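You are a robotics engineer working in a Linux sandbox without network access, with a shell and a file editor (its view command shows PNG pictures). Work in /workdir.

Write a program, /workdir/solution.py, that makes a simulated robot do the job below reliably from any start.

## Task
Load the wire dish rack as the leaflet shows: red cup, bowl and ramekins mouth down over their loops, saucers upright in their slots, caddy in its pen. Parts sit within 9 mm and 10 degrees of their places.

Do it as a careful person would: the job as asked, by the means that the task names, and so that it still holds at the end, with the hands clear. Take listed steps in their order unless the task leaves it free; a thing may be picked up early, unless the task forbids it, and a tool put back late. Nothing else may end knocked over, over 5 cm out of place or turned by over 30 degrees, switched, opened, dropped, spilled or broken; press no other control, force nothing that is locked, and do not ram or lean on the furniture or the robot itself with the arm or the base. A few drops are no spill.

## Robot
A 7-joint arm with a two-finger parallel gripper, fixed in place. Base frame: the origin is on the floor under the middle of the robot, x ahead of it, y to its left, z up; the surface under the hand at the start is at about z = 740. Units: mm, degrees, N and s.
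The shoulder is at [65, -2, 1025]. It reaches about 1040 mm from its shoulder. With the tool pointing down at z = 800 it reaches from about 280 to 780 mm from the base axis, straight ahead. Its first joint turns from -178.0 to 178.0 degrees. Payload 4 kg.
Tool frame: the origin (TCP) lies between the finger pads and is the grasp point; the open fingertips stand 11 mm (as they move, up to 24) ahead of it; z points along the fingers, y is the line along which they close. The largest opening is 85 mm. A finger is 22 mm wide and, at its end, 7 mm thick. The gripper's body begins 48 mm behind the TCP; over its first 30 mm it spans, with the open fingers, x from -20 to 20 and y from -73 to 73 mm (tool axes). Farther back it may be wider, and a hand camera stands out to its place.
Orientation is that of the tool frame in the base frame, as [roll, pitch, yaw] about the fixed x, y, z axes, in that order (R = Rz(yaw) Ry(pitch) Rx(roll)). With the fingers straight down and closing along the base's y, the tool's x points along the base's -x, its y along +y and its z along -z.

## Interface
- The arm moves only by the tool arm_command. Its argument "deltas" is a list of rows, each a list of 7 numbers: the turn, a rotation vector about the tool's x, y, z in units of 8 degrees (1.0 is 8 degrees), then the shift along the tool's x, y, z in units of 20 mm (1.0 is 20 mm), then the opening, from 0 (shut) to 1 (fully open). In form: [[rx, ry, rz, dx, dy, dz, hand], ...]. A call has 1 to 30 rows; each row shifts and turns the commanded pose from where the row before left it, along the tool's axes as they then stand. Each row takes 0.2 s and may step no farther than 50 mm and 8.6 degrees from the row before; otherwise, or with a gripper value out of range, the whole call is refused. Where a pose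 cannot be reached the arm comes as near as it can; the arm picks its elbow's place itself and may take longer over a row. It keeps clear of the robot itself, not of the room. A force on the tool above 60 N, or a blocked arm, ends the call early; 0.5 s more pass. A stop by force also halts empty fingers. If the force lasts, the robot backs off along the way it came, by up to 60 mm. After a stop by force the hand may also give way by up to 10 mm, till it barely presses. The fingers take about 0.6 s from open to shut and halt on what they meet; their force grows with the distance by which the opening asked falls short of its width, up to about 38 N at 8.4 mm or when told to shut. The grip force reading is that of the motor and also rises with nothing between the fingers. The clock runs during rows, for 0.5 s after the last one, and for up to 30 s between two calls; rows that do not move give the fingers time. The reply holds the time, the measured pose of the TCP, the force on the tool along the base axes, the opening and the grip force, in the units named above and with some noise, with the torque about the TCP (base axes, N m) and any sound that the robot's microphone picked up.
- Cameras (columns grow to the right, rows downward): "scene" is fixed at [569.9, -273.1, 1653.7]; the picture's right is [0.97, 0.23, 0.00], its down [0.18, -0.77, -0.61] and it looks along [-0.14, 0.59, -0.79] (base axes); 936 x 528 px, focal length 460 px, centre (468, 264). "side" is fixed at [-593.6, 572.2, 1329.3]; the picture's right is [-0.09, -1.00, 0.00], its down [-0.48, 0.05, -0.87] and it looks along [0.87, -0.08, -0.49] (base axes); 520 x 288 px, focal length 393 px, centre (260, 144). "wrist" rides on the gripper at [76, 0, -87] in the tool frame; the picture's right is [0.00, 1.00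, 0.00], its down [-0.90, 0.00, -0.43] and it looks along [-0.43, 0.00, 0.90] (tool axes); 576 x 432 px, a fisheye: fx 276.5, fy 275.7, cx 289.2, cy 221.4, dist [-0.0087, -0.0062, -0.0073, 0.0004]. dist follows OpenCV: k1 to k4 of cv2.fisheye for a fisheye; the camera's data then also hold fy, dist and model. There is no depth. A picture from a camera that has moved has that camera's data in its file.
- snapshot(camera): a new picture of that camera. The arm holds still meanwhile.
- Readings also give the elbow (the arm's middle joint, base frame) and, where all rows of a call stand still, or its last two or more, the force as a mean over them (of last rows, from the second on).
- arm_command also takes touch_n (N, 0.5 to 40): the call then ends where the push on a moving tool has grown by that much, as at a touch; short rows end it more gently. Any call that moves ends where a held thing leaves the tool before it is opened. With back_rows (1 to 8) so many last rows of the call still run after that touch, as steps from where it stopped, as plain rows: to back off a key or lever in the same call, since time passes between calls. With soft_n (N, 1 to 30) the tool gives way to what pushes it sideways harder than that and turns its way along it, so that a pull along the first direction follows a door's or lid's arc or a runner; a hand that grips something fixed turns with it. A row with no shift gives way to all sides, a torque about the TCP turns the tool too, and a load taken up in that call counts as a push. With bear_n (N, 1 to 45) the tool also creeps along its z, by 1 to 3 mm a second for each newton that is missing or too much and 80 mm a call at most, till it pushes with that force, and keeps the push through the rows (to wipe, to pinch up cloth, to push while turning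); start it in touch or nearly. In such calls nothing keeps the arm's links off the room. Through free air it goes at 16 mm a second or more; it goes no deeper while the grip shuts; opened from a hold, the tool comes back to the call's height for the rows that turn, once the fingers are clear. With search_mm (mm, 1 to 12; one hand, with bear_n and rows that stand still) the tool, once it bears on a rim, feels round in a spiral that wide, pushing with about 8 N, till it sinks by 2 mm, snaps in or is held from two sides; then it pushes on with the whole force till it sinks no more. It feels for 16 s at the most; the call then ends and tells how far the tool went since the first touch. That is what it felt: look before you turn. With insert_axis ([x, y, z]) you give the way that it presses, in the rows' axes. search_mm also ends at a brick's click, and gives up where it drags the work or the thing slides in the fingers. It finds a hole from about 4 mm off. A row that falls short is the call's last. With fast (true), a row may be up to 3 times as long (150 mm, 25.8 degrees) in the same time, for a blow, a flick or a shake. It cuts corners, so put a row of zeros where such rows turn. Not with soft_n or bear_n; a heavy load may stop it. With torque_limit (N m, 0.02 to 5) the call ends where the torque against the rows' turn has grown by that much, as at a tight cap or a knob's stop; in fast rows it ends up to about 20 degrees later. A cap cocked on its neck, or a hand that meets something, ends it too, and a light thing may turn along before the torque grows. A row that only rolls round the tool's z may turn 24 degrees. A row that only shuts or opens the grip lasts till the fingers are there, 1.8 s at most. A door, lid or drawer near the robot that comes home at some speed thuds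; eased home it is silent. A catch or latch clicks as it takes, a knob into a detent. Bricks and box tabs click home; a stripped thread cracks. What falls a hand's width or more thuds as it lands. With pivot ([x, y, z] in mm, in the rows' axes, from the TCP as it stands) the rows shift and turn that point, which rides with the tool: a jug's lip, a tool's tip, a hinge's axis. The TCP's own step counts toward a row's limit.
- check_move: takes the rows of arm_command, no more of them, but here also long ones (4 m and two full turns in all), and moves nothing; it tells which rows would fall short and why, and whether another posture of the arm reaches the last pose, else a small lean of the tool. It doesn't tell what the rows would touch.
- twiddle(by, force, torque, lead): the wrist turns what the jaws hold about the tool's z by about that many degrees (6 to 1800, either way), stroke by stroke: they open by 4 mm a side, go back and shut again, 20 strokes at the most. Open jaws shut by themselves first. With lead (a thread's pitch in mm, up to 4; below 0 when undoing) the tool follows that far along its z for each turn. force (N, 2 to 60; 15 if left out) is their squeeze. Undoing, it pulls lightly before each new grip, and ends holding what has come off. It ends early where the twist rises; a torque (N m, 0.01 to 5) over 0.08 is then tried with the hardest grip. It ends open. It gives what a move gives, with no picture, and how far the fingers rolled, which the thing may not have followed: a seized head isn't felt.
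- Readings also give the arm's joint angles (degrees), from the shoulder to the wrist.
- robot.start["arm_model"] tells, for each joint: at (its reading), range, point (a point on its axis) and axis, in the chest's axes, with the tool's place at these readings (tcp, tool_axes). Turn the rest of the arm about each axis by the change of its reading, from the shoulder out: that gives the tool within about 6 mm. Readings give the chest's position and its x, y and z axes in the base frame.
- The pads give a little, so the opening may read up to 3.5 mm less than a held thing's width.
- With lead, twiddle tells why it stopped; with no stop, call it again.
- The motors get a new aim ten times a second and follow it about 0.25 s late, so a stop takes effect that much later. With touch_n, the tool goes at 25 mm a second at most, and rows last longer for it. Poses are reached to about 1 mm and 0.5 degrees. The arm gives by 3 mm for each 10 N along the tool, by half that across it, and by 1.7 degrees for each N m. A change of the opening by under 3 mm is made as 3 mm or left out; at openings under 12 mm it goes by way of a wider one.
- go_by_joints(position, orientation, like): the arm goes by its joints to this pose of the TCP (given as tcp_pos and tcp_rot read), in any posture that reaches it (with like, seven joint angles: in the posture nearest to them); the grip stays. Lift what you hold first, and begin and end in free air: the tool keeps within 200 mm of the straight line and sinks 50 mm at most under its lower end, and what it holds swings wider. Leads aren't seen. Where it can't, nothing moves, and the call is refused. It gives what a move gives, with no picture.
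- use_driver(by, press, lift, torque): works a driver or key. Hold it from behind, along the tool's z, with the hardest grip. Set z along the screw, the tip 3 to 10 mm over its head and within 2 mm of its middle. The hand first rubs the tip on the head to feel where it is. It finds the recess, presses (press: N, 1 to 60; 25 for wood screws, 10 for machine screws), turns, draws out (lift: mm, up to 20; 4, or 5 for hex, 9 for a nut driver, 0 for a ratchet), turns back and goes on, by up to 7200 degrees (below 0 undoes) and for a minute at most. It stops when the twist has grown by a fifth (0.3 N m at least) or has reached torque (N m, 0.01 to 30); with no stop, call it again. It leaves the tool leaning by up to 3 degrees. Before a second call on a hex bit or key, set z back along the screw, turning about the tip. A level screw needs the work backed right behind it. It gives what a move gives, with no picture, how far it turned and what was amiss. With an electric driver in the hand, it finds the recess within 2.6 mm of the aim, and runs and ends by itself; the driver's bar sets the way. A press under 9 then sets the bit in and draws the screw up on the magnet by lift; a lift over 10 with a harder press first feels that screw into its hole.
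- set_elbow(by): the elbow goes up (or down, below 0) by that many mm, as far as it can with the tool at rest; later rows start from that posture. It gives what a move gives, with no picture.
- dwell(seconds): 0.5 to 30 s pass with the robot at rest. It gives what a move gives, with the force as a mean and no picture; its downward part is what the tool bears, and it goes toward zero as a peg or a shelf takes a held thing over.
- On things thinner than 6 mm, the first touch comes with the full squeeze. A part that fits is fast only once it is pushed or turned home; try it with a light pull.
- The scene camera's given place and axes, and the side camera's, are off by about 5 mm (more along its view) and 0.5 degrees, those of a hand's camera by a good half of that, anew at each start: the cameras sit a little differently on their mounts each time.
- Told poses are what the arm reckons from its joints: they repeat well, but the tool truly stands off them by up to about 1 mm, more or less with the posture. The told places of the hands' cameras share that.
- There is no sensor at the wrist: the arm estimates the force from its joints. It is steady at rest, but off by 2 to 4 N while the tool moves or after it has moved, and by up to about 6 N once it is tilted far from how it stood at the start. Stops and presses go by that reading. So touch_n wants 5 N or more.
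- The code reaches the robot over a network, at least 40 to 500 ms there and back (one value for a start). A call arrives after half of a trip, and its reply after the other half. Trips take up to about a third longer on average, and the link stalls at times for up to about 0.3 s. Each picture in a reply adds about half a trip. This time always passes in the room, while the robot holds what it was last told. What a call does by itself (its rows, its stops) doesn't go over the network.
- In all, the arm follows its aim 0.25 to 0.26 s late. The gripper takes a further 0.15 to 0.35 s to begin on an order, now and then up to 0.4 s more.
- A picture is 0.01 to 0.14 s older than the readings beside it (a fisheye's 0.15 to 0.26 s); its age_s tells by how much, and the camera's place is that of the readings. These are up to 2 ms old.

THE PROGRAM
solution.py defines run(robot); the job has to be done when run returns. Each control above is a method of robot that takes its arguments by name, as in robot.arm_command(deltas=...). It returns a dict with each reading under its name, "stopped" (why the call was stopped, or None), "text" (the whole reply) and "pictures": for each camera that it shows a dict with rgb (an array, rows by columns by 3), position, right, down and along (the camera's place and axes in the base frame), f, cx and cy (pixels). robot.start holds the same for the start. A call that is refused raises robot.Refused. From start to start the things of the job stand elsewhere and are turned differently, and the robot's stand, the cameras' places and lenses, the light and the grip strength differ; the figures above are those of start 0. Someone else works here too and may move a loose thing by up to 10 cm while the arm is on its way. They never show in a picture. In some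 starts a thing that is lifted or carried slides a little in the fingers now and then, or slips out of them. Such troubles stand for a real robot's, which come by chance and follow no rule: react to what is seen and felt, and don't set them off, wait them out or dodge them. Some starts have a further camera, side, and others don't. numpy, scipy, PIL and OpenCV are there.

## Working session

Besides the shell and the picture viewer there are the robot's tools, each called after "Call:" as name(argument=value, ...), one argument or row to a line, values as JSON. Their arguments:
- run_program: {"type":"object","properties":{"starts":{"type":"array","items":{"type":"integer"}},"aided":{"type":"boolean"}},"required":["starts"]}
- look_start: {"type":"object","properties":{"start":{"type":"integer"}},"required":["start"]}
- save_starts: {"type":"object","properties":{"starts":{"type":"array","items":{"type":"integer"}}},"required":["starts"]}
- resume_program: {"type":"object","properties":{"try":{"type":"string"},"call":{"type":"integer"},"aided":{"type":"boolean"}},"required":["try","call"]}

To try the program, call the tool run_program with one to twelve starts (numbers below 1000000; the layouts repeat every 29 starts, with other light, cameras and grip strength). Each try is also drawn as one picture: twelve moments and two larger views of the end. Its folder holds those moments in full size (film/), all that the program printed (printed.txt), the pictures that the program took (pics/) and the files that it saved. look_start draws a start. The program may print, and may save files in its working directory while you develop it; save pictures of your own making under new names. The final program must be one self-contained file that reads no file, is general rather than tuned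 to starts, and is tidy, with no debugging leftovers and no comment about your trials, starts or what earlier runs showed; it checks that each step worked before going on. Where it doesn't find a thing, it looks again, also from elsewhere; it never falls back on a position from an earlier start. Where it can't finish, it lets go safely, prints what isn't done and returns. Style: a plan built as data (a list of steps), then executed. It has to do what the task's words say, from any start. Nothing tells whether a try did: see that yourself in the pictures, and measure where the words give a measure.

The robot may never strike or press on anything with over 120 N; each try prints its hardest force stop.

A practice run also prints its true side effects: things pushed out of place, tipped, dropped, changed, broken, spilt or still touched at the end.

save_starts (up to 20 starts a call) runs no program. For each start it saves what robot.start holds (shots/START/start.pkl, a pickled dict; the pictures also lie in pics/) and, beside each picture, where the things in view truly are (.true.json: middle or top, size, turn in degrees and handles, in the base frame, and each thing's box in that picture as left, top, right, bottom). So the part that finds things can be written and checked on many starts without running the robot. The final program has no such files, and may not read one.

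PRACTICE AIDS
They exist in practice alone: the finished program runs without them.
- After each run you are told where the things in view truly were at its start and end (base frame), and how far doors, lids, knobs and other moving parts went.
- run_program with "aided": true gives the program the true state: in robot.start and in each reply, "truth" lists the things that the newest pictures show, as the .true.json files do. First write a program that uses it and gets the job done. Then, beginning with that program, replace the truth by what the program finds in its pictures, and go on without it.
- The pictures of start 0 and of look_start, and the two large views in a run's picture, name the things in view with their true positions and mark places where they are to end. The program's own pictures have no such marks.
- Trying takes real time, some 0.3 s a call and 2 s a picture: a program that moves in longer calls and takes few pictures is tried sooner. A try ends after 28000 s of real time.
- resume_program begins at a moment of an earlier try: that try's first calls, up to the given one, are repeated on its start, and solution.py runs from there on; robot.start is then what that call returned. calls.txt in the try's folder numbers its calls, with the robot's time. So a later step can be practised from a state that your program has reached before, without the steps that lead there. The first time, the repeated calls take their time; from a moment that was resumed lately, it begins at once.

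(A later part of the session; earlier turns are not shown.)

```bash
cd /workdir && ls && ls src dev runs | head -80 && wc -l src/*.py && cat src/10_geometry.py src/20_shapes.py
```

```text
camlib.py
col.py
dev
devlib.py
fitprof.py
fitrack.py
mont.py
o.txt
o1.txt
o2.txt
pics
runs
shots
solution.py
src
start0
summ.py
sweep.py
t1.py
t2.py
t_chain.py
t_fit.py
top.py
v
dev:
base.py
ex1.py
ex2.py
ex3.py
ex4.py

runs:
003_start5
004_start19
005_start12
006_start0
006_start1
006_start14
006_start17
006_start18
006_start22
006_start23
006_start24
006_start28
006_start4
006_start8
006_start9

src:
10_geometry.py
20_shapes.py
30_view.py
40_chain.py
50_plan.py
60_arm.py
65_find.py
   82 src/10_geometry.py
  220 src/20_shapes.py
  196 src/30_view.py
   77 src/40_chain.py
  130 src/50_plan.py
   67 src/60_arm.py
  127 src/65_find.py
  899 total
import copy
import math
from dataclasses import dataclass, field

import cv2
import numpy as np
from scipy.spatial.transform import Rotation

# ---------------------------------------------------------------- geometry

X, Y, Z = np.eye(3)


def unit(v):
    v = np.asarray(v, float)
    return v / (np.linalg.norm(v, axis=-1, keepdims=True) + 1e-12)


def pose(R=None, p=(0, 0, 0)):
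    T = np.eye(4)
    if R is not None:
        T[:3, :3] = R
    T[:3, 3] = p
    return T


def shift(x, y, z):
    return pose(None, (x, y, z))


def turn(axis, degrees):
    return pose(Rotation.from_rotvec(unit(axis) * math.radians(degrees)).as_matrix())


def inverse(T):
    return pose(T[:3, :3].T, -T[:3, :3].T @ T[:3, 3])


def apply(T, points):
    """Points (n, 3) carried by one pose or by a stack of poses."""
    return points @ np.swapaxes(T[..., :3, :3], -1, -2) + T[..., None, :3, 3]


def angle(a, b):
    return math.degrees(math.acos(np.clip(unit(a) @ unit(b), -1, 1)))


def heading(v):
    return math.degrees(math.atan2(v[1], v[0]))


def swing(a, b):
    """The shortest turn that takes direction a to direction b."""
    axis = np.cross(a, b)
    if np.linalg.norm(axis) < 1e-9:
        axis = np.cross(a, X if abs(unit(a)[0]) < 0.9 else Y)
    return turn(axis, angle(a, b))


def rotvec(A, B):
    """The turn from pose A to pose B, in A's axes (radians)."""
    return Rotation.from_matrix(A[:3, :3].T @ B[:3, :3]).as_rotvec()


def between(A, B, mm, degrees):
    """Poses from A (left out) to B in even steps no longer than the given ones."""
    w, d = rotvec(A, B), B[:3, 3] - A[:3, 3]
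    n = max(1, math.ceil(np.linalg.norm(d) / mm), math.ceil(math.degrees(np.linalg.norm(w)) / degrees))
    s = np.arange(1, n + 1)[:, None] / n
    out = np.tile(np.eye(4), (n, 1, 1))
    out[:, :3, :3] = A[:3, :3] @ Rotation.from_rotvec(s * w).as_matrix()
    out[:, :3, 3] = A[:3, 3] + s * d
    return out


def corners(lo, hi):
    return np.array([[x, y, z] for x in (lo[0], hi[0]) for y in (lo[1], hi[1]) for z in (lo[2], hi[2])], float)


def tool_pose(reading):
    return pose(Rotation.from_euler('xyz', reading['tcp_rot'], degrees=True).as_matrix(), reading['tcp_pos'])


# ---------------------------------------------------------------- shapes (mm)

TABLE_Z = 740.0
TABLE_HALF = np.array([600.0, 370.0])


def circle(radius, count):
    t = np.arange(count) * 2 * np.pi / count
    return radius * np.c_[np.cos(t), np.sin(t)]


def join(across, along):
    """The distance to a body from the distances to its side and to its ends; below 0 inside."""
    return np.hypot(np.maximum(across, 0), np.maximum(along, 0)) + np.minimum(np.maximum(across, along), 0)


class Lathe:
    """A round dish: the origin is the middle of its base, z points to its mouth."""

    colour = 'red'

    def __init__(self, name, profile):
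        self.name = name
        self.profile = np.array(profile, float)
        self.radius, self.height = self.profile.max(0)
        outline = np.vstack([[0, 0], self.profile, [0, self.height]])
        sides = np.diff(outline, axis=0)
        normals = unit(sides[:, ::-1] * [1, -1])
        wall, rings = [], []
        for k in range(1, len(sides)):
            count = round(np.linalg.norm(sides[k]) / 3) if k < len(sides) - 1 else 0
            wall += [[*(outline[k] + sides[k] * (i + 0.5) / count), *normals[k]] for i in range(count)]
            if sides[k - 1, 0] * sides[k, 1] > sides[k - 1, 1] * sides[k, 0]:
                steps = np.linspace(0, 2 * np.pi, int(outline[k, 0] * 2), endpoint=False)
                rings += [[*outline[k], *normals[k - 1], *normals[k], t] for t in steps]
        self.wall, self.rings = np.array(wall), np.array(rings)
        self.hull = self.ring_points(np.unique(np.r_[self.profile[:, 1], np.arange(0, self.height, 12)]), 24, 0)
        self.core = self.ring_points(np.linspace(3, self.height - 3, 5), 8, 4)

    def radius_at(self, h):
        return np.interp(h, self.profile[:, 1], self.profile[:, 0])

    def ring_points(self, heights, count, inset):
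        return np.vstack([np.c_[circle(self.radius_at(h) - inset, count), np.full(count, h)] for h in heights])

    def distance(self, P):
        """About how far points (own axes) lie outside the filled dish; below 0 inside."""
        across = (np.hypot(P[..., 0], P[..., 1]) - self.radius_at(P[..., 2])) * 0.9
        return join(across, np.maximum(-P[..., 2], P[..., 2] - self.height))

    def contour(self, eye):
        """Points of the outline as seen from the eye, and their outward normals (own axes)."""
        def spin(r, h, t):
            return np.c_[r * np.cos(t), r * np.sin(t), h]

        r, h, nr, nh = self.wall.T
        c = (r - nh * (eye[2] - h) / nr) / (math.hypot(*eye[:2]) + 1e-9)
        r, h, nr, nh = np.tile(self.wall[abs(c) < 1], (2, 1)).T
        t = np.arccos(c[abs(c) < 1])
        t = math.atan2(eye[1], eye[0]) + np.r_[t, -t]
        P, N = spin(r, h, t), spin(nr, nh, t)
        r, h, ar, ah, br, bh, t = self.rings.T
        Q, A, B = spin(r, h, t), spin(ar, ah, t), spin(br, bh, t)
        a, b = ((eye - Q) * A).sum(1), ((eye - Q) * B).sum(1)
        P = np.vstack([P, Q[a * b < 0]])
        N = np.vstack([N, unit(A * abs(b)[:, None] + B * abs(a)[:, None])[a * b < 0]])
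        rays = (P + N)[:, None] + unit(P - eye)[:, None] * np.linspace(-130, 130, 53)[:, None]
        clear = self.distance(rays).min(1) > -0.5
        return P[clear], N[clear]


class Crate:
    """The caddy: a tapered box, long along y, with a tab across its middle."""

    name, colour = 'caddy', 'slate'
    foot, top, rim, height, tab = np.array([24.0, 43.5]), np.array([28.0, 50.0]), 72.0, 98.0, 25.0
    radius = 57.0

    def __init__(self):
        signs = np.array([[1, 1], [-1, 1], [-1, -1], [1, -1]])
        low, high = np.c_[signs * self.foot, np.zeros(4)], np.c_[signs * self.top, np.full(4, self.rim)]
        sides = [unit(np.cross(low[(k + 1) % 4] - low[k], high[k] - low[k])) for k in range(4)]
        edges = []
        for k in range(4):
            n = (k + 1) % 4
            for a, b, normals in ((low[k], low[n], (-Z, sides[k])), (high[k], high[n], (Z, sides[k])),
                                  (low[k], high[k], (sides[k - 1], sides[k]))):
                line = np.linspace(a, b, int(np.linalg.norm(b - a) / 2.5))[2:-2]
                edges += [[*p, *normals[0], *normals[1]] for p in line]
        self.edges = np.array(edges)
        self.hull = np.vstack([low, high, self.edges[::4, :3], corners((-self.tab, -2, 90), (self.tab, 2, self.height))])
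        self.core = np.array([[x, y, z] for x in (-20, 20) for y in (-42, -14, 14, 42) for z in (6, 36, 66)], float)

    def distance(self, P):
        return np.minimum(box_distance(P, (-28, -50, 0), (28, 50, self.rim)),
                          box_distance(P, (-self.tab, -2, 0), (self.tab, 2, self.height)))

    def contour(self, eye):
        P, A, B = self.edges[:, :3], self.edges[:, 3:6], self.edges[:, 6:]
        a, b = ((eye - P) * A).sum(1), ((eye - P) * B).sum(1)
        return P[a * b < 0], unit(A * abs(b)[:, None] + B * abs(a)[:, None])[a * b < 0]


def box_distance(P, lo, hi):
    d = np.maximum(np.subtract(lo, P), P - np.asarray(hi))
    return np.linalg.norm(np.maximum(d, 0), axis=-1) + np.minimum(d.max(-1), 0)


class Rack:
    """The rack: x runs from the cup's end to the caddy's, y toward the slots, z up from the table."""

    name, colour = 'rack', 'wire'
    floor, rim, height = 12.0, 42.0, 84.0
    dividers = (-32.0, 1.6, 33.1, 66.8)
    loops = ((-103, -48, 46, 37.5, 25.5), (-125, 73, 82, 19, 15.5), (25, -75, 33.5, 15.3, 12), (115, -75, 33.5, 15.3, 12))
    blocks = [((-183, -128, 0), (183, 128, 12)),
              ((-183, -128, 0), (183, -122, 45)), ((-183, 122, 0), (183, 128, 45)),
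              ((-183, -128, 0), (-177, 128, 45)), ((177, -128, 0), (183, 128, 45)),
              ((-34, -13, 0), (69, 117, 82)), ((99, -4, 0), (167, 108, 38))]
    blocks += [((x - r, y - r, 0), (x + r, y + r, z + 2)) for x, y, z, r, _ in loops]
    hull = corners((-183, -128, 0), (183, 128, height))

    def __init__(self, *groups):
        """Only the named groups of wires are looked for in pictures."""
        wires = [('floor', (14 * k, -110, 10), (14 * k, 110, 10), 1.8) for k in range(-12, 13)]
        wires += [('floor', (-170, y, 6.5), (170, y, 6.5), 1.8) for y in (-69, -23, 23, 69)]
        wires += [('rim', (-168, y, self.rim), (168, y, self.rim), 3) for y in (-125, 125)]
        wires += [('rim', (x, -112, self.rim), (x, 112, self.rim), 3) for x in (-180, 180)]
        wires += [('fittings', (x, 0, 80), (x, 104, 80), 2) for x in self.dividers]
        wires += [('fittings', (x, 8, 35.5), (x, 98, 35.5), 2) for x in (101.3, 164.6)]
        wires += [('fittings', (108, y, 35.5), (158, y, 35.5), 2) for y in (-1.7, 106)]
        for x, y, z, _, r in self.loops:
            wires += [('fittings', (x - r + 3, y - s * (r - 3), z), (x + r - 3, y + s * (r - 3), z), 2) for s in (-1, 1)]
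        rows = np.array([[*p, *unit(np.subtract(b, a)), radius] for group, a, b, radius in wires if group in groups
                         for p in np.linspace(a, b, int(math.dist(a, b) / (12 if group == 'floor' else 4)))])
        self.points, self.tangents, self.radii = rows[:, :3], rows[:, 3:6], rows[:, 6]

    def distance(self, P):
        return np.min([box_distance(P, lo, hi) for lo, hi in self.blocks], axis=0)

    def contour(self, eye):
        return self.points, unit(np.cross(self.tangents, self.points - eye))


class Prism:
    """An upright convex prism that is only to be kept clear of."""

    name = 'obstacle'

    def __init__(self, points, low, high):
        outline = cv2.convexHull(np.asarray(points, np.float32))[:, 0].astype(float)
        self.normals = unit((np.roll(outline, -1, axis=0) - outline)[:, ::-1] * [1, -1])
        self.normals = np.vstack([self.normals, circle(1, 16)])
        self.limits = (outline @ self.normals.T).max(0)
        self.low, self.high = low, high
        self.hull = np.array([[*p, z] for p in outline for z in (low, high)])

    def distance(self, P):
        return join((P[..., :2] @ self.normals.T - self.limits).max(-1), np.maximum(self.low - P[..., 2], P[..., 2] - self.high))


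@dataclass(eq=False)
class Thing:
    shape: object
    T: np.ndarray

    @property
    def middle(self):
        return apply(self.T, np.array([[0, 0, self.shape.height / 2]]))[0]


def resting(shape, lie):
    """A shape's pose as it rests at the origin: mouth 'up', mouth 'down', or on its 'side' with its x upward."""
    if lie == 'side':
        (r0, h0), (r1, h1) = shape.profile[[1, -2]]
        R = turn(Y, math.degrees(math.atan2(r1 - r0, h1 - h0)) - 90)
    else:
        R = turn(Y, 180 if lie == 'down' else 0)
    return shift(-R[0, 2] * shape.height / 2, 0, -apply(R, shape.hull)[:, 2].min()) @ R


def lie_of(T):
    return 'up' if T[2, 2] > 0.7 else 'down' if T[2, 2] < -0.7 else 'side'


SAUCER = Lathe('saucer', [(24, 0), (26, 3), (41, 7), (51.5, 15.5), (55, 22), (56.8, 24), (56.5, 26)])
CUP = Lathe('cup', [(27, 0), (30.5, 3), (31.8, 12), (33, 50), (35.2, 141), (35.6, 146)])
BOWL = Lathe('bowl', [(26, 0), (29.3, 3), (30.3, 12), (33.2, 22), (36.8, 33), (56.5, 75), (62.9, 86), (63.2, 89)])
RAMEKIN = Lathe('ramekin', [(22.5, 0), (25.7, 3), (27.8, 33), (28.9, 38), (28.5, 42)])
CADDY = Crate()
RACK, RACK_TOP = Rack('floor', 'rim', 'fittings'), Rack('rim', 'fittings')
RACK_RIM, RACK_FITTINGS = Rack('rim'), Rack('fittings')
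MAST = np.array([-55.0, 180.0])
STAND = [Thing(Prism(MAST + circle(radius, 16), low, high), np.eye(4)) for radius, low, high in ((28, 700, 1400), (85, 1400, 1600))]


def finger_lead(opening):
    """How much farther the fingertips stand out at this opening than when fully open."""
    return math.sqrt(57.15 ** 2 - (opening / 2 - 4.9) ** 2) - 43.0


def hand_balls(opening):
    """The hand and wrist as balls (x, y, z, radius) in the tool's axes."""
    y, z, shut = opening / 2, finger_lead(opening), 1 - opening / 85
    finger = [(x, y + 3.5, z + k, 3.5) for x in (-7.5, 0, 7.5) for k in (7.5, -1, -10, -20)]
    finger += [(x, y + k, z + 10, 1) for x in (-9.5, 9.5) for k in (1, 6)]
    finger += [(0, y + 7, z + k, 7.5) for k in (-1, -10, -20)]
    finger += [(x, y + k, z - 34, 9) for x in (-6, 6) for k in (8, 22)]
    finger += [(x, *p, 8) for x in (-12, 12) for p in np.linspace((y + 8, z - 35), (13, -76), 4)[:3]]
    knuckle = (63 - 10 * shut ** 2, -85 + 21 * shut)
    finger += [(x, *p, 9.5) for x in (-5, 5) for p in np.linspace((y + 23, z - 38), knuckle, 4)[1:]]
    finger = np.array(finger)
    body = [(0, k, -64, 17) for k in (-11, 11)] + [(0, k, -80, 20) for k in (-22, 0, 22)]
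    body += [(26 * math.cos(t), 26 * math.sin(t), -110, 12) for t in np.arange(8) * math.pi / 4]
    body += [(77, 0, -98, 19), (48, 0, -113, 8)] + [(x, k, -150, 14) for x in (48, 63) for k in (-33, -11, 11, 33)]
    body += [(-41, k, h, 13) for k in (-6, 6) for h in (-91, -107)]
    body += [(0, 0, h, 39) for h in (-135, -165, -200, -235)] + [(0, 0, h, 52) for h in (-275, -310)]
    return np.vstack([finger, finger * [1, -1, 1, 1], body])
```

```bash
cd /workdir && cat src/30_view.py src/40_chain.py
```

```text
# ---------------------------------------------------------------- pictures

class Camera:
    """What is learnt about one camera: how it really sits on its mount, and its colours."""

    def __init__(self):
        self.mount, self.slack = np.eye(4), 6.0
        self.tones = np.array([[-0.43, -1.0], [-0.1, -0.15]])

    def learn_tones(self, rgb):
        """Follows the tints of wood and of grey things (logs of g/r and b/r)."""
        p = rgb[::3, ::3].reshape(-1, 3)
        p = np.log(p[(p.sum(1) > 130) & (p.max(1) < 245)] + 1)
        tint, tones = p[:, 1:] - p[:, :1], self.tones.copy()
        for reach in (0.45, 0.3, 0.2, 0.15):
            far = np.linalg.norm((tint - tones[:, None]) * np.array([[[1.6, 0.7]], [[1.3, 1.0]]]), axis=2)
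            near = [(far[k] < reach) & (far[k] < far[1 - k]) for k in (0, 1)]
            if min(n.sum() for n in near) < 600:
                return
            tones = np.array([np.median(tint[n], axis=0) for n in near])
        self.tones = tones


class View:
    """One picture with its camera's geometry and the colour maps that the fits use."""

    def __init__(self, picture, camera, robot_balls):
        self.camera = camera
        axes = np.array([picture['right'], picture['down'], picture['along']], float).T
        self.told = pose(Rotation.from_matrix(axes).as_matrix(), picture['position'])
        self.focal = np.array([picture['f'], picture.get('fy', picture['f'])])
        self.bend = picture['dist'] if picture.get('model') == 'fisheye' else None
        self.centre = np.array([picture['cx'], picture['cy']]) - 0.5
        self.raw = np.asarray(picture['rgb'])
        rgb = cv2.GaussianBlur(self.raw[..., :3].astype(np.float32), (0, 0), 0.7)
        camera.learn_tones(rgb)
        wood, grey = np.exp(np.c_[[0, 0], camera.tones]).astype(np.float32)
        r, g, b = (rgb / grey).transpose(2, 0, 1)
        wood = wood / grey
        k = (wood[1] - wood[2]) / (1 - wood[2])
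        self.rose = k * r + (1 - k) * b - g
        self.red = np.where(r > b, self.rose / (r + 10), 0).astype(np.float32)
        self.wood = np.where(self.red < 0.06, (g - b) / (r + 10) / (wood[1] - wood[2]), 0).astype(np.float32)
        self.blue = np.ascontiguousarray(b)
        self.level = float(np.median(r[self.wood > 0.6])) if (self.wood > 0.6).any() else 110.0
        self.slate = 1 - np.clip(np.max([self.wood, self.red / 0.15, (b / self.level - 0.8) / 0.4], axis=0), 0, 1)
        self.inside = {'red': (self.red > 0.07).astype(np.float32), 'slate': (self.slate > 0.5).astype(np.float32)}
        self.lens = np.ones(r.shape, np.float32)
        if self.bend is not None:
            v, u = np.indices(r.shape)
            self.lens[np.hypot(u - self.centre[0], v - self.centre[1]) > r.shape[1] * 0.485] = 0
        self.balls = robot_balls
        self.open = self.without([]).open

    @property
    def eye(self):
        return (self.told @ self.camera.mount)[:3, 3]

    def project(self, P):
        T = self.told @ self.camera.mount
        d = (P - T[:3, 3]) @ T[:3, :3]
        if self.bend is None:
            return self.centre + self.focal * d[..., :2] / np.maximum(d[..., 2:], 1e-3)
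        r = np.hypot(d[..., :1], d[..., 1:2]) + 1e-9
        t = np.minimum(np.arctan2(r, d[..., 2:]), 1.4)
        k, t2 = self.bend, t * t
        return self.centre + self.focal * d[..., :2] / r * t * (1 + t2 * (k[0] + t2 * (k[1] + t2 * (k[2] + t2 * k[3]))))

    def without(self, things):
        """The same view, with the places where the robot and these things show counted as hidden."""
        view = copy.copy(self)
        view.open = self.lens.copy()
        far = np.linalg.norm(self.balls[:, :3] - self.eye, axis=1)
        for (u, v), radius, d in zip(self.project(self.balls[:, :3]), self.balls[:, 3], far):
            if d > 2.5 * radius and max(abs(u), abs(v)) < 3000:
                cv2.circle(view.open, (round(u), round(v)), round(self.focal[0] * (radius + self.camera.slack) / d + 1), 0, -1)
        for thing in things:
            outline = cv2.convexHull(np.clip(self.project(apply(thing.T, thing.shape.hull)), -3000, 3000).round().astype(np.int32))
            cv2.fillConvexPoly(view.open, outline, 0)
            cv2.polylines(view.open, [outline], True, 0, 4)
        return view

    @staticmethod
    def read(image, uv):
        flat = np.clip(uv, -9, 9000).reshape(-1, 2).astype(np.float32)
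        pad = np.zeros((-len(flat) % 1000, 2), np.float32)
        if not len(flat):
            return np.zeros(uv.shape[:-1], np.float32)
        values = cv2.remap(image, np.vstack([flat, pad]).reshape(-1, 1000, 2), None, cv2.INTER_LINEAR)
        return values.ravel()[:len(flat)].reshape(uv.shape[:-1])

    def offsets(self, shape, P, N, reach):
        """Along each normal, how far the edge or wire is seen from its point; which were found, which could be."""
        uv = self.project(P)
        way = self.project(P + N) - uv
        scale = np.linalg.norm(way, axis=1) + 1e-9
        span = max(2.0, min(40.0, round(reach * float(np.median(scale)))))
        steps = np.arange(-span, span + 0.1, 0.5)

        def along(image, extra):
            t = steps + np.reshape(extra, (-1, 1))
            return self.read(image, uv[:, None] + (way / scale[:, None])[:, None] * t[..., None])

        if shape.colour == 'wire':
            w = shape.radii * scale
            left, right = along(self.blue, -w - 1.5), along(self.blue, w + 1.5)
            score = (along(self.blue, -w / 2) + along(self.blue, w / 2)) / 2 - (np.maximum(left, right) + (left + right) / 2) / 2
            good = score > 0.1 * self.level
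        elif shape.colour == 'red':
            score = along(self.rose, -1.2) - along(self.rose, 1.2)
            inner, outer = along(self.red, -2.5), along(self.red, 2.5)
            good = (inner > 0.07) & (outer < 0.075) & (inner - outer > 0.05)
        else:
            score = along(self.slate, -1.2) - along(self.slate, 1.2)
            inner = np.minimum(along(self.slate, -2.5), along(self.slate, -4.5))
            good = (inner > 0.45) & (inner - along(self.slate, 2) > 0.3)
        free = along(self.open, 2) > 0.99
        score = np.where(good & free, np.maximum(score, 1e-6), 0)
        k = np.clip((score * (1 - 0.5 * (steps / span) ** 2)).argmax(1), 1, len(steps) - 2)
        rows = np.arange(len(k))
        for _ in range(2):
            k = np.clip(k + np.argmax([score[rows, k - 1], score[rows, k], score[rows, k + 1]], axis=0) - 1, 1, len(steps) - 2)
        a, b, c = score[rows, k - 1], score[rows, k], score[rows, k + 1]
        found = (b > 0) & (b >= a) & (b >= c)
        fine = np.where((a > 0) & (c > 0), (c - a) / (2 * np.maximum(2 * b - a - c, 1e-6)), 0)
        return (steps[k] + 0.5 * np.clip(fine, -0.5, 0.5)) / scale, found, free[:, len(steps) // 2], scale


def nudge(T, twist, about):
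    """T shifted and turned by a twist given in the axes of, and about, another pose."""
    return about @ pose(Rotation.from_rotvec(twist[3:]).as_matrix(), twist[:3]) @ inverse(about) @ T


def pulls(shape, T, view, reach):
    """Outline points and normals, how far out the view shows them, and how much each counts."""
    P, N = shape.contour(apply(inverse(T), view.eye[None])[0])
    P, N = apply(T, P), N @ T[:3, :3].T
    off, found, free, scale = view.offsets(shape, P, N, reach)
    noise = 0.4 + 0.5 / scale
    weight = found / noise ** 2 / (1 + (off / np.maximum(noise, reach / 3)) ** 2) ** 2 * min(1, 60 / len(P))
    return P, N, off, weight, np.array([(found & free & (abs(off) < 2.2 * noise)).sum(), free.sum(), len(P)])


def levers(P, N, frame):
    """How far points move along their normals for a twist in the axes of a frame."""
    return np.hstack([N @ frame[:3, :3], np.cross(P - frame[:3, 3], N) @ frame[:3, :3]])


@dataclass
class Fit:
    T: np.ndarray
    support: float
    visible: float


def fit(shape, T, views, doubt, about=None, reaches=(12, 8, 5, 3, 2, 2)):
    """Moves a shape till its outline or wires lie on what the views show.

    doubt tells how far it may be off (mm and radians) along and about the axes of `about`.
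    Support is the share of the visible outline that was found.
    """
    about = pose(None, Thing(shape, T).middle) if about is None else about
    stiff = 1 / np.maximum(doubt, 1e-6) ** 2
    start, state = T, np.zeros(6)
    for reach in reaches:
        H, g, counts = np.diag(stiff), -stiff * state, 0
        for view in views:
            P, N, off, weight, count = pulls(shape, T, view, reach)
            J = levers(P, N, about @ shift(*state[:3]))
            H, g, counts = H + J.T @ (J * weight[:, None]), g + J.T @ (weight * off), counts + count
        state = state + np.linalg.solve(H, g)
        T = nudge(start, state, about)
    return Fit(T, counts[0] / max(counts[1], 1), counts[1] / counts[2])


def calibrate(things, views, reaches):
    """Corrects the camera's mount, and the places of things on the table, till the views agree."""
    camera = views[0].camera
    doubts = [[3, 3, 6, 0.006, 0.006, 0.006]] + [[20, 20, 0.3, 0, 0, 0.1 * (t.shape.colour != 'red')] for t in things]
    stiff = 1 / np.maximum(np.ravel(doubts), 1e-6) ** 2
    for reach in reaches:
        state = np.r_[camera.mount[:3, 3], rotvec(np.eye(4), camera.mount), np.zeros(6 * len(things))]
        state[8::6] = [thing.T[2, 3] - TABLE_Z for thing in things]
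        H, g = np.diag(stiff), -stiff * state
        for k, thing in enumerate(things):
            for view in views:
                P, N, off, weight, _ = pulls(thing.shape, thing.T, view, reach)
                J = np.zeros((len(P), len(state)))
                J[:, :6] = -levers(P, N, view.told @ camera.mount)
                J[:, 6 * k + 6:6 * k + 12] = levers(P, N, pose(None, thing.T[:3, 3]))
                H, g = H + J.T @ (J * weight[:, None]), g + J.T @ (weight * off)
        step = np.linalg.solve(H, g).reshape(-1, 6)
        camera.mount = camera.mount @ nudge(np.eye(4), step[0], np.eye(4))
        for thing, twist in zip(things, step[1:]):
            thing.T = nudge(thing.T, twist, pose(None, thing.T[:3, 3]))

# ---------------------------------------------------------------- the arm's kinematics

class Chain:
    """Forward and inverse kinematics, for stacks of postures (radians)."""

    def __init__(self, start):
        model = start['arm_model']
        chest = pose(np.array(start['chest axes']).T, start['chest position'])
        self.at = np.radians(model['at'])
        self.low, self.high = np.radians(model['range']).T
        self.axes = unit(np.array(model['axis']) @ chest[:3, :3].T)
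        self.points = apply(chest, np.array(model['point'], float))
        self.tool = tool_pose(start)
        self.skew = np.cross(self.axes[:, None, :], -np.eye(3))
        self.hub = np.array([*self.points[0, :2], self.points[1, 2]])

    def forward(self, q):
        """The tool's poses, and each joint's axis and point."""
        n = len(q)
        R, p = np.tile(np.eye(3), (n, 1, 1)), np.zeros((n, 3))
        axes, points = np.empty((n, 7, 3)), np.empty((n, 7, 3))
        sin, cos = np.sin(q - self.at)[..., None, None], np.cos(q - self.at)[..., None, None]
        for j, K in enumerate(self.skew):
            axes[:, j], points[:, j] = R @ self.axes[j], R @ self.points[j] + p
            R = R @ (np.eye(3) + sin[:, j] * K + (1 - cos[:, j]) * (K @ K))
            p = points[:, j] - R @ self.points[j]
        T = np.tile(np.eye(4), (n, 1, 1))
        T[:, :3, :3], T[:, :3, 3] = R @ self.tool[:3, :3], R @ self.tool[:3, 3] + p
        return T, axes, points

    def solve(self, q, goal, rounds):
        """The postures next to q that reach the goal poses, and by how much they miss (mm)."""
        for k in range(rounds + 1):
            T, axes, points = self.forward(q)
            w = Rotation.from_matrix(goal[..., :3, :3] @ np.swapaxes(T[:, :3, :3], 1, 2)).as_rotvec()
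            error = np.hstack([(goal[..., :3, 3] - T[:, :3, 3]) / 300, w])
            if k == rounds:
                return q, np.linalg.norm(error, axis=1) * 300
            J = np.concatenate([np.cross(axes, T[:, None, :3, 3] - points) / 300, axes], axis=2)
            step = (J @ np.linalg.solve(np.swapaxes(J, 1, 2) @ J + 4e-4 * np.eye(6), error[..., None]))[..., 0]
            q = q + step / np.maximum(1, abs(step).max(1, keepdims=True) / 0.5)

    def postures(self, T, swivel):
        """Postures for tool poses, with the elbow swung out of the upright plane by swivel (radians)."""
        upper, fore = np.linalg.norm(self.points[[3, 5]] - self.points[[1, 3]], axis=1)
        wrist = self.wrist(T) - self.hub
        d = np.linalg.norm(wrist, axis=1, keepdims=True)
        u = wrist / d
        v = unit(Z - u * u[:, 2:])
        cos = np.clip((upper ** 2 + d ** 2 - fore ** 2) / (2 * upper * d), -1, 1)
        arm = cos * u + np.sqrt(1 - cos ** 2) * (np.cos(swivel)[:, None] * v + np.sin(swivel)[:, None] * np.cross(u, v))
        q = np.zeros((len(T), 7))
        q[:, 0], q[:, 1] = np.arctan2(arm[:, 1], arm[:, 0]), np.arccos(arm[:, 2])
        f = Rotation.from_euler('ZY', q[:, :2]).inv().apply(unit(wrist - upper * arm))
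        q[:, 2], q[:, 3] = -np.arctan2(f[:, 1], f[:, 0]), np.arccos(np.clip(f[:, 2], -1, 1))
        R = (Rotation.from_euler('ZY', q[:, :2]) * Rotation.from_euler('ZY', q[:, 2:4] * [-1, 1])).inv().as_matrix()
        R = R @ T[:, :3, :3] * [-1, -1, 1]
        q[:, 4], q[:, 5] = -np.arctan2(R[:, 1, 2], R[:, 0, 2]), np.arccos(np.clip(R[:, 2, 2], -1, 1))
        q[:, 6] = -np.arctan2(R[:, 2, 1], -R[:, 2, 0])
        return self.solve(q, T, 3)

    def wrist(self, T):
        return T[..., :3, 3] - T[..., :3, 2] * np.linalg.norm(self.tool[:3, 3] - self.points[5])

    def room(self, q):
        """Degrees left to the nearest joint limit; a straight elbow or wrist counts as one."""
        low, high = self.low.copy(), self.high.copy()
        low[[3, 5]] = np.radians([12, 0])
        return np.degrees(np.minimum(q - low, high - q).min(-1))

    @staticmethod
    def link_balls(points):
        """The upper arm and the forearm as balls."""
        s = np.linspace(0, 1, 9)[1:, None]
        centres = np.concatenate([points[:, None, a] + s * (points[:, None, b] - points[:, None, a]) for a, b in ((1, 3), (3, 5))], axis=1)
        return np.concatenate([centres, np.full(centres.shape[:2] + (1,), 55.0)], axis=2)
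```

```bash
cd /workdir && cat src/50_plan.py src/60_arm.py src/65_find.py
```

```text
# ---------------------------------------------------------------- motion planning

class Trouble(Exception):
    """A move or a check went wrong."""


def carried(T, balls):
    return np.concatenate([apply(T, balls[:, :3]), np.broadcast_to(balls[:, 3:], T.shape[:-2] + (len(balls), 1))], axis=-1)


def load_balls(shape, grip):
    """A held thing as balls in the tool's axes; grip is the tool's pose in the thing's axes."""
    return np.c_[apply(inverse(grip), shape.hull), np.ones(len(shape.hull))]


def gaps(balls, things, cap=50.0):
    """How far each ball is from the nearest thing, up to cap."""
    flat = balls.reshape(-1, 4)
    out = np.full(len(flat), cap)
    for thing in things:
        hull = apply(thing.T, thing.shape.hull)
        near = np.flatnonzero(flat[:, 2] - flat[:, 3] < hull[:, 2].max() + cap)
        for k in (0, 1):
            c, r = flat[near, k], flat[near, 3] + cap
            near = near[(c + r > hull[:, k].min()) & (c - r < hull[:, k].max())]
        out[near] = np.minimum(out[near], thing.shape.distance(apply(inverse(thing.T), flat[near, :3])) - flat[near, 3])
    return out.reshape(balls.shape[:-1])


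@dataclass
class Option:
    """One way to do something: straight tool moves, given in the axes of any of several sites."""

    path: list
    opening: float
    sites: np.ndarray
    costs: object = 0.0
    extra: np.ndarray = field(default_factory=lambda: np.zeros((0, 4)))
    grip: np.ndarray = None


@dataclass
class Choice:
    cost: float
    option: Option
    site: np.ndarray
    q: np.ndarray


class Planner:
    """Ranks options by how clear they keep of things and of the joints' limits, and finds routes to them."""

    LEAST, WANTED = 4.0, 20.0

    def __init__(self, chain):
        self.chain = chain
        self.body = STAND + [Thing(Prism(chain.hub[:2] + circle(60, 16), 700, chain.hub[2] + 55), np.eye(4))]

    def rank(self, options, things, q_now):
        """The workable pairs of option and site, the best first."""
        found = []
        for option in options:
            path = np.concatenate([option.path[0][None]] + [between(a, b, 25, 10) for a, b in zip(option.path, option.path[1:])])
            reach = np.linalg.norm(apply(option.sites, self.chain.wrist(path)) - self.chain.hub, axis=2)
            costs = option.costs + np.maximum(0, 330 - reach.min(1)) / 60 + np.maximum(0, reach.max(1) - 660) / 50
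            order = np.argsort(costs)
            order = order[((reach.min(1) > 255) & (reach.max(1) < 728))[order]]
            swept = carried(path, hand_balls(option.opening)).reshape(-1, 4)
            swept = swept[np.unique(np.round(swept / [3, 3, 1, 1] / np.maximum(1, swept[:, 3:] / 6)), axis=0, return_index=True)[1]]
            kept = []
            for k in range(0, len(order), 120):
                some = order[k:k + 120]
                balls = carried(option.sites[some], np.vstack([swept, option.extra]))
                gap = gaps(balls, things + self.body, self.WANTED).min(1)
                good = (gap >= self.LEAST) & ((balls[:, :len(swept)] @ [0, 0, 1, -1]).min(1) > TABLE_Z + 1)
                if good.any():
                    tight = 4 * (1 - gap[good] / self.WANTED) ** 2
                    kept += self.track(option, path, some[good], costs[some[good]] + tight, things, q_now)
                if len(kept) > 250:
                    break
            found += kept
        return sorted(found, key=lambda choice: choice.cost)

    def track(self, option, path, some, costs, things, q_now):
        """Follows the path at each site from several postures; returns those that get through."""
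        swivels = np.radians([0, 25, -25] if len(some) > 20 else [0, 20, -20, 45, -45])
        sites, swivel = np.repeat(option.sites[some], len(swivels), axis=0), np.tile(swivels, len(some))
        first, miss = self.chain.postures(sites @ path[0], swivel)
        q, room, gap = first, np.full(len(first), 180.0), np.full(len(first), 40.0)
        for T in path:
            q, off = self.chain.solve(q, sites @ T, 2)
            miss, room = np.maximum(miss, off), np.minimum(room, self.chain.room(q))
            gap = np.minimum(gap, gaps(self.chain.link_balls(self.chain.forward(q)[2]), things + STAND).min(1))
        costs = (np.repeat(costs, len(swivels)) + 4 * np.maximum(0, 1 - room / 25) ** 2 + abs(swivel)
                 + 0.35 * abs(first - q_now).max(1) + (40 - gap) / 15)
        return [Choice(costs[k], option, sites[k], first[k]) for k in np.flatnonzero((miss < 2) & (room > 4) & (gap > 12))]

    def route(self, q0, q1, hand, things, height):
        """Postures to go through by the joints, from this height up as low as keeps clear of things, or None."""
        ends = np.array([q0, q1])
        T = self.chain.forward(ends)[0]
        lowest = (carried(T, hand) @ [0, 0, 1, -1]).min(1) - TABLE_Z
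        for level in (h for h in (0, 110, 140, 175, 220, 300) if h >= height):
            raised = T.copy()
            raised[:, 2, 3] += np.maximum(0, level - lowest)
            high, miss = self.chain.solve(ends, raised, 6)
            high = np.clip(high, self.chain.low + 0.07, self.chain.high - 0.07)
            stops = [q0] + [q for q, low in zip(high, lowest) if level > low + 10] + [q1]
            if miss.max() < 80 and all(self.clear(a, b, hand, things) for a, b in zip(stops, stops[1:])):
                return [q for a, b in zip(stops, stops[1:]) for q in self.split(a, b)]
        return None

    def clear(self, q0, q1, hand, things):
        count = 3 + int(np.degrees(abs(q1 - q0).max()) / 2)
        T, _, points = self.chain.forward(np.linspace(q0, q1, count))
        balls = carried(T, hand)
        gap = np.minimum(gaps(balls, things + self.body, 30), balls[..., 2] - balls[..., 3] - TABLE_Z).min(1)
        gap = np.minimum(gap, gaps(self.chain.link_balls(points), things + STAND, 30).min(1))
        near_end = np.minimum(gap[0] + np.linalg.norm(T[:, :3, 3] - T[0, :3, 3], axis=1) / 8,
                              gap[-1] + np.linalg.norm(T[:, :3, 3] - T[-1, :3, 3], axis=1) / 8)
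        return bool((gap >= np.minimum(np.minimum(25, near_end), max(gap[0], gap[-1], 12)) - 3).all())

    def split(self, q0, q1):
        """Cuts a joint move into pieces on which the tool keeps near its straight line."""
        p = self.chain.forward(np.linspace(q0, q1, 13))[0][:, :3, 3]
        if np.linalg.norm(p - np.linspace(p[0], p[-1], 13), axis=1).max() < 150 and p[:, 2].min() > p[[0, -1], 2].min() - 30:
            return [q1]
        return self.split(q0, (q0 + q1) / 2) + self.split((q0 + q1) / 2, q1)


# ---------------------------------------------------------------- the robot

class Arm:
    """The robot's controls in terms of poses, with its last readings and its cameras."""

    def __init__(self, robot):
        self.robot = robot
        self.chain = Chain(robot.start)
        self.cameras = {name: Camera() for name in robot.start['pictures']}
        self.asked = 1.0
        self.note(robot.start)

    def note(self, reply):
        self.T, self.q = tool_pose(reply), np.radians(reply['joint angles'])
        self.opening, self.force = reply['gripper_width'], np.array(reply['ft_force'])
        return reply['stopped']

    def view(self, name, picture):
        balls = carried(self.T, hand_balls(np.clip(self.opening, 0, 85)))
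        if name != 'wrist':
            points = self.chain.forward(self.q[None])[2]
            links = [np.linspace(points[0, a], points[0, b], 10) for a, b in ((1, 3), (3, 5))]
            links.append(np.linspace([*self.chain.hub[:2], TABLE_Z], self.chain.hub, 8))
            mast = [(*MAST, z, 32 if z < 1400 else 70) for z in range(720, 1520, 30)]
            balls = np.vstack([balls, mast, np.c_[np.vstack(links), np.full(28, 56.0)]])
        return View(picture, self.cameras[name], balls)

    def look(self, name='wrist'):
        return self.view(name, self.robot.snapshot(camera=name)['pictures'][name])

    def travel(self, route):
        for q in route:
            T = self.chain.forward(q[None])[0][0]
            try:
                stopped = self.note(self.robot.go_by_joints(
                    position=T[:3, 3].tolist(), like=np.degrees(q).tolist(),
                    orientation=Rotation.from_matrix(T[:3, :3]).as_euler('xyz', degrees=True).tolist()))
            except self.robot.Refused as refusal:
                raise Trouble(f'the arm refused to go: {refusal}')
            if stopped:
                raise Trouble(f'the arm stopped on its way: {stopped}')

    def move(self, *poses, mm=30.0, degrees=6.0, opening=None, **limits):
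        """Straight moves through the poses; returns why they ended early, or None."""
        if opening is not None:
            self.asked = float(np.clip(opening / 85, 0, 1))
        rows, last = [], self.T
        for goal in poses:
            for T in between(last, goal, mm, degrees):
                step = np.r_[np.degrees(rotvec(last, T)) / 8, (inverse(last) @ T)[:3, 3] / 20, self.asked]
                rows.append(step.tolist())
                last = T
        for k in range(0, len(rows), 30):
            stopped = self.note(self.robot.arm_command(deltas=rows[k:k + 30], **limits))
            if stopped:
                return stopped
        if np.linalg.norm(self.T[:3, 3] - last[:3, 3]) > 8 or np.linalg.norm(rotvec(self.T, last)) > 0.07:
            return 'the arm fell short of the pose'
        return None

    def fingers(self, *openings):
        """Sets the opening, through several in turn if given."""
        rows = [[0.0] * 6 + [float(np.clip(w / 85, 0, 1))] for w in openings]
        self.asked = rows[-1][6]
        return self.note(self.robot.arm_command(deltas=rows + rows[-1:]))



# ---------------------------------------------------------------- finding things

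def lattice(half, step):
    """Level points round the origin, as rows (along y) by columns (along x) by 3."""
    x, y = np.meshgrid(*(np.arange(-(h // step), h // step + 1) * step for h in half))
    return np.dstack([x, y, np.zeros(x.shape)]).astype(float)


def spread(views, image, P):
    """What each view's image shows at these points (0 where hidden), and how freely it sees them."""
    uv = [view.project(P) for view in views]
    seen = np.array([view.read(view.open, u) for view, u in zip(views, uv)])
    return seen * np.array([view.read(image(view), u) for view, u in zip(views, uv)]), seen


def is_wood(view):
    return ((view.wood > 0.35) & (view.wood < 1.6)).astype(np.float32)


def ridges(view):
    """How much each pixel stands out as part of a thin bright line."""
    return np.minimum(1, cv2.morphologyEx(view.blue, cv2.MORPH_TOPHAT, np.ones((7, 7), np.uint8)) / view.level)


def find_table(views):
    """The pose of the table's top, with x along its length."""
    best, cells = (-1, None), lattice((1100, 900), 20)
    for yaw in range(0, 180, 3):
        frame = shift(400, 100, TABLE_Z) @ turn(Z, yaw)
        wood, seen = spread(views, is_wood, apply(frame, cells))
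        share = (wood.sum(0) + 0.05) / (seen.sum(0) + 0.2)
        score = cv2.boxFilter(share, -1, tuple(int(h / 10) for h in TABLE_HALF), borderType=cv2.BORDER_CONSTANT)
        if score.max() > best[0]:
            best = (score.max(), frame @ shift(*cells.reshape(-1, 3)[score.argmax()]))
    return best[1]


def find_rack(views, table):
    """The pose at which the rack's rim matches best, to within a half turn."""
    cells = lattice(TABLE_HALF + 120, 4)
    lines, seen = spread(views, ridges, apply(table, cells) + [0, 0, RACK.rim])
    lines = cv2.GaussianBlur((lines.sum(0) / (seen.sum(0) + 0.1)).astype(np.float32), (0, 0), 0.8)
    best = (-np.inf, None)
    for yaw in np.arange(0, 180, 1.5):
        stencil = np.zeros((125, 125), np.float32)
        for grow, weight in (((1, 1, 1), 1), ((1.08, 1.11, 1), -1)):
            u, v, _ = np.round(apply(turn(Z, yaw), RACK_RIM.points * grow) / 4 + 62).astype(int).T
            np.add.at(stencil, (v, u), weight)
        score = cv2.matchTemplate(lines, stencil, cv2.TM_CCORR)
        row, column = np.unravel_index(score.argmax(), score.shape)
        if score.max() > best[0]:
            best = (score.max(), table @ shift(*cells[row + 62, column + 62]) @ turn(Z, yaw))
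    return best[1]


def turn_rack(T, views):
    """The rack's pose or its half turn, whichever the fittings bear out."""
    ways = [fit(RACK_FITTINGS, T @ turn(Z, yaw), views, np.zeros(6), reaches=(2,)) for yaw in (0, 180)]
    return max(ways, key=lambda way: way.support).T


def filled(shape, poses, views, grow=1.0):
    """For each pose, how much of the shape, grown about its middle, shows in its colour."""
    middle = shape.core.mean(0)
    colour, seen = spread(views, lambda view: view.inside[shape.colour], apply(poses, middle + grow * (shape.core - middle)))
    return colour.sum((0, 2)) / np.maximum(seen.sum((0, 2)), 0.4 * len(shape.core))


def on_table(shape, T, mm, up=0.4):
    """The doubt about a thing that rests on the table."""
    return [mm, mm, up, 0, 0, 0.3 if lie_of(T) == 'side' or shape is CADDY else 0]


def guesses(shape, lie, views, spots):
    """The few poses at these spots in which a shape would best fill a patch of its colour."""
    rest = resting(shape, lie)
    colour, seen = spread(views, lambda view: view.inside[shape.colour], spots + Thing(shape, rest).middle)
    near = spots[colour.sum(0) > np.maximum(0.5, 0.45 * seen.sum(0))]
    yaws = range(0, 360, 15) if lie == 'side' else range(0, 180, 15) if shape is CADDY else (0,)
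    poses = np.tile(np.array([turn(Z, yaw) @ rest for yaw in yaws]), (len(near), 1, 1))
    poses[:, :3, 3] += np.repeat(near, len(yaws), axis=0)
    score = np.zeros(len(poses))
    for k in range(0, len(poses), 4000):
        score[k:k + 4000] = filled(shape, poses[k:k + 4000], views) - 0.5 * filled(shape, poses[k:k + 4000], views, 1.7)
    for _ in range(5):
        if not len(score) or score.max() < 0.45:
            return
        T = poses[score.argmax()]
        score[(np.linalg.norm(poses[:, :3, 3] - T[:3, 3], axis=1) < 25) & (poses[:, :3, 0] @ T[:3, 0] > 0.8)] = 0
        yield T


def clearest(shape, T, views, count):
    """The views that show a thing largest and least hidden."""
    def worth(view):
        uv = view.project(apply(T, shape.hull))
        return view.read(view.open, uv).mean() ** 4 / np.linalg.norm(view.eye - T[:3, 3])

    ranked = sorted(views, key=worth, reverse=True)[:count]
    return [view for view in ranked if worth(view) >= 0.3 * worth(ranked[0])]


def find_part(shape, lies, views, spots):
    """The best fit for a shape that rests at one of these spots, or None."""
    loose = views[0].camera.slack > 2
    fits = [fit(shape, T, clearest(shape, T, views, 1 if loose else 3), on_table(shape, T, 15, 8 if loose else 0.4))
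            for lie in lies for T in guesses(shape, lie, views, spots)]
    fits = [f for f in fits if f.support > 0.55 and f.visible > 0.4 and filled(shape, f.T[None], views)[0] > 0.65]
    return max(fits, key=lambda f: f.support, default=None)


def find_clutter(views, others, table, known):
    """Whatever else hides the table's top, as prisms: the broad leaflet is tall, the rest is low.

    A small patch where the other views show wood is only glare.
    """
    cells = apply(table, lattice(TABLE_HALF - 10, 6))
    wood, seen = spread([view.without(known) for view in views], is_wood, cells)
    hidden = (wood.max(0) < 0.5) & (seen.max(0) > 0.9)
    hidden &= gaps(np.dstack([cells + [0, 0, 15], np.zeros(hidden.shape)]), known) > 18
    solid = cv2.morphologyEx(hidden.astype(np.uint8), cv2.MORPH_OPEN, np.ones((5, 5), np.uint8), borderValue=0)
    count, labels = cv2.connectedComponents(solid)
    patches = [cells[labels == k] for k in range(1, count)]
    return [Thing(Prism(p[:, :2], TABLE_Z, TABLE_Z + (275 if len(p) > 600 else 120)), np.eye(4))
            for p in patches if len(p) > 600 or spread(others, is_wood, p)[0].max(0).mean() < 0.8]
```

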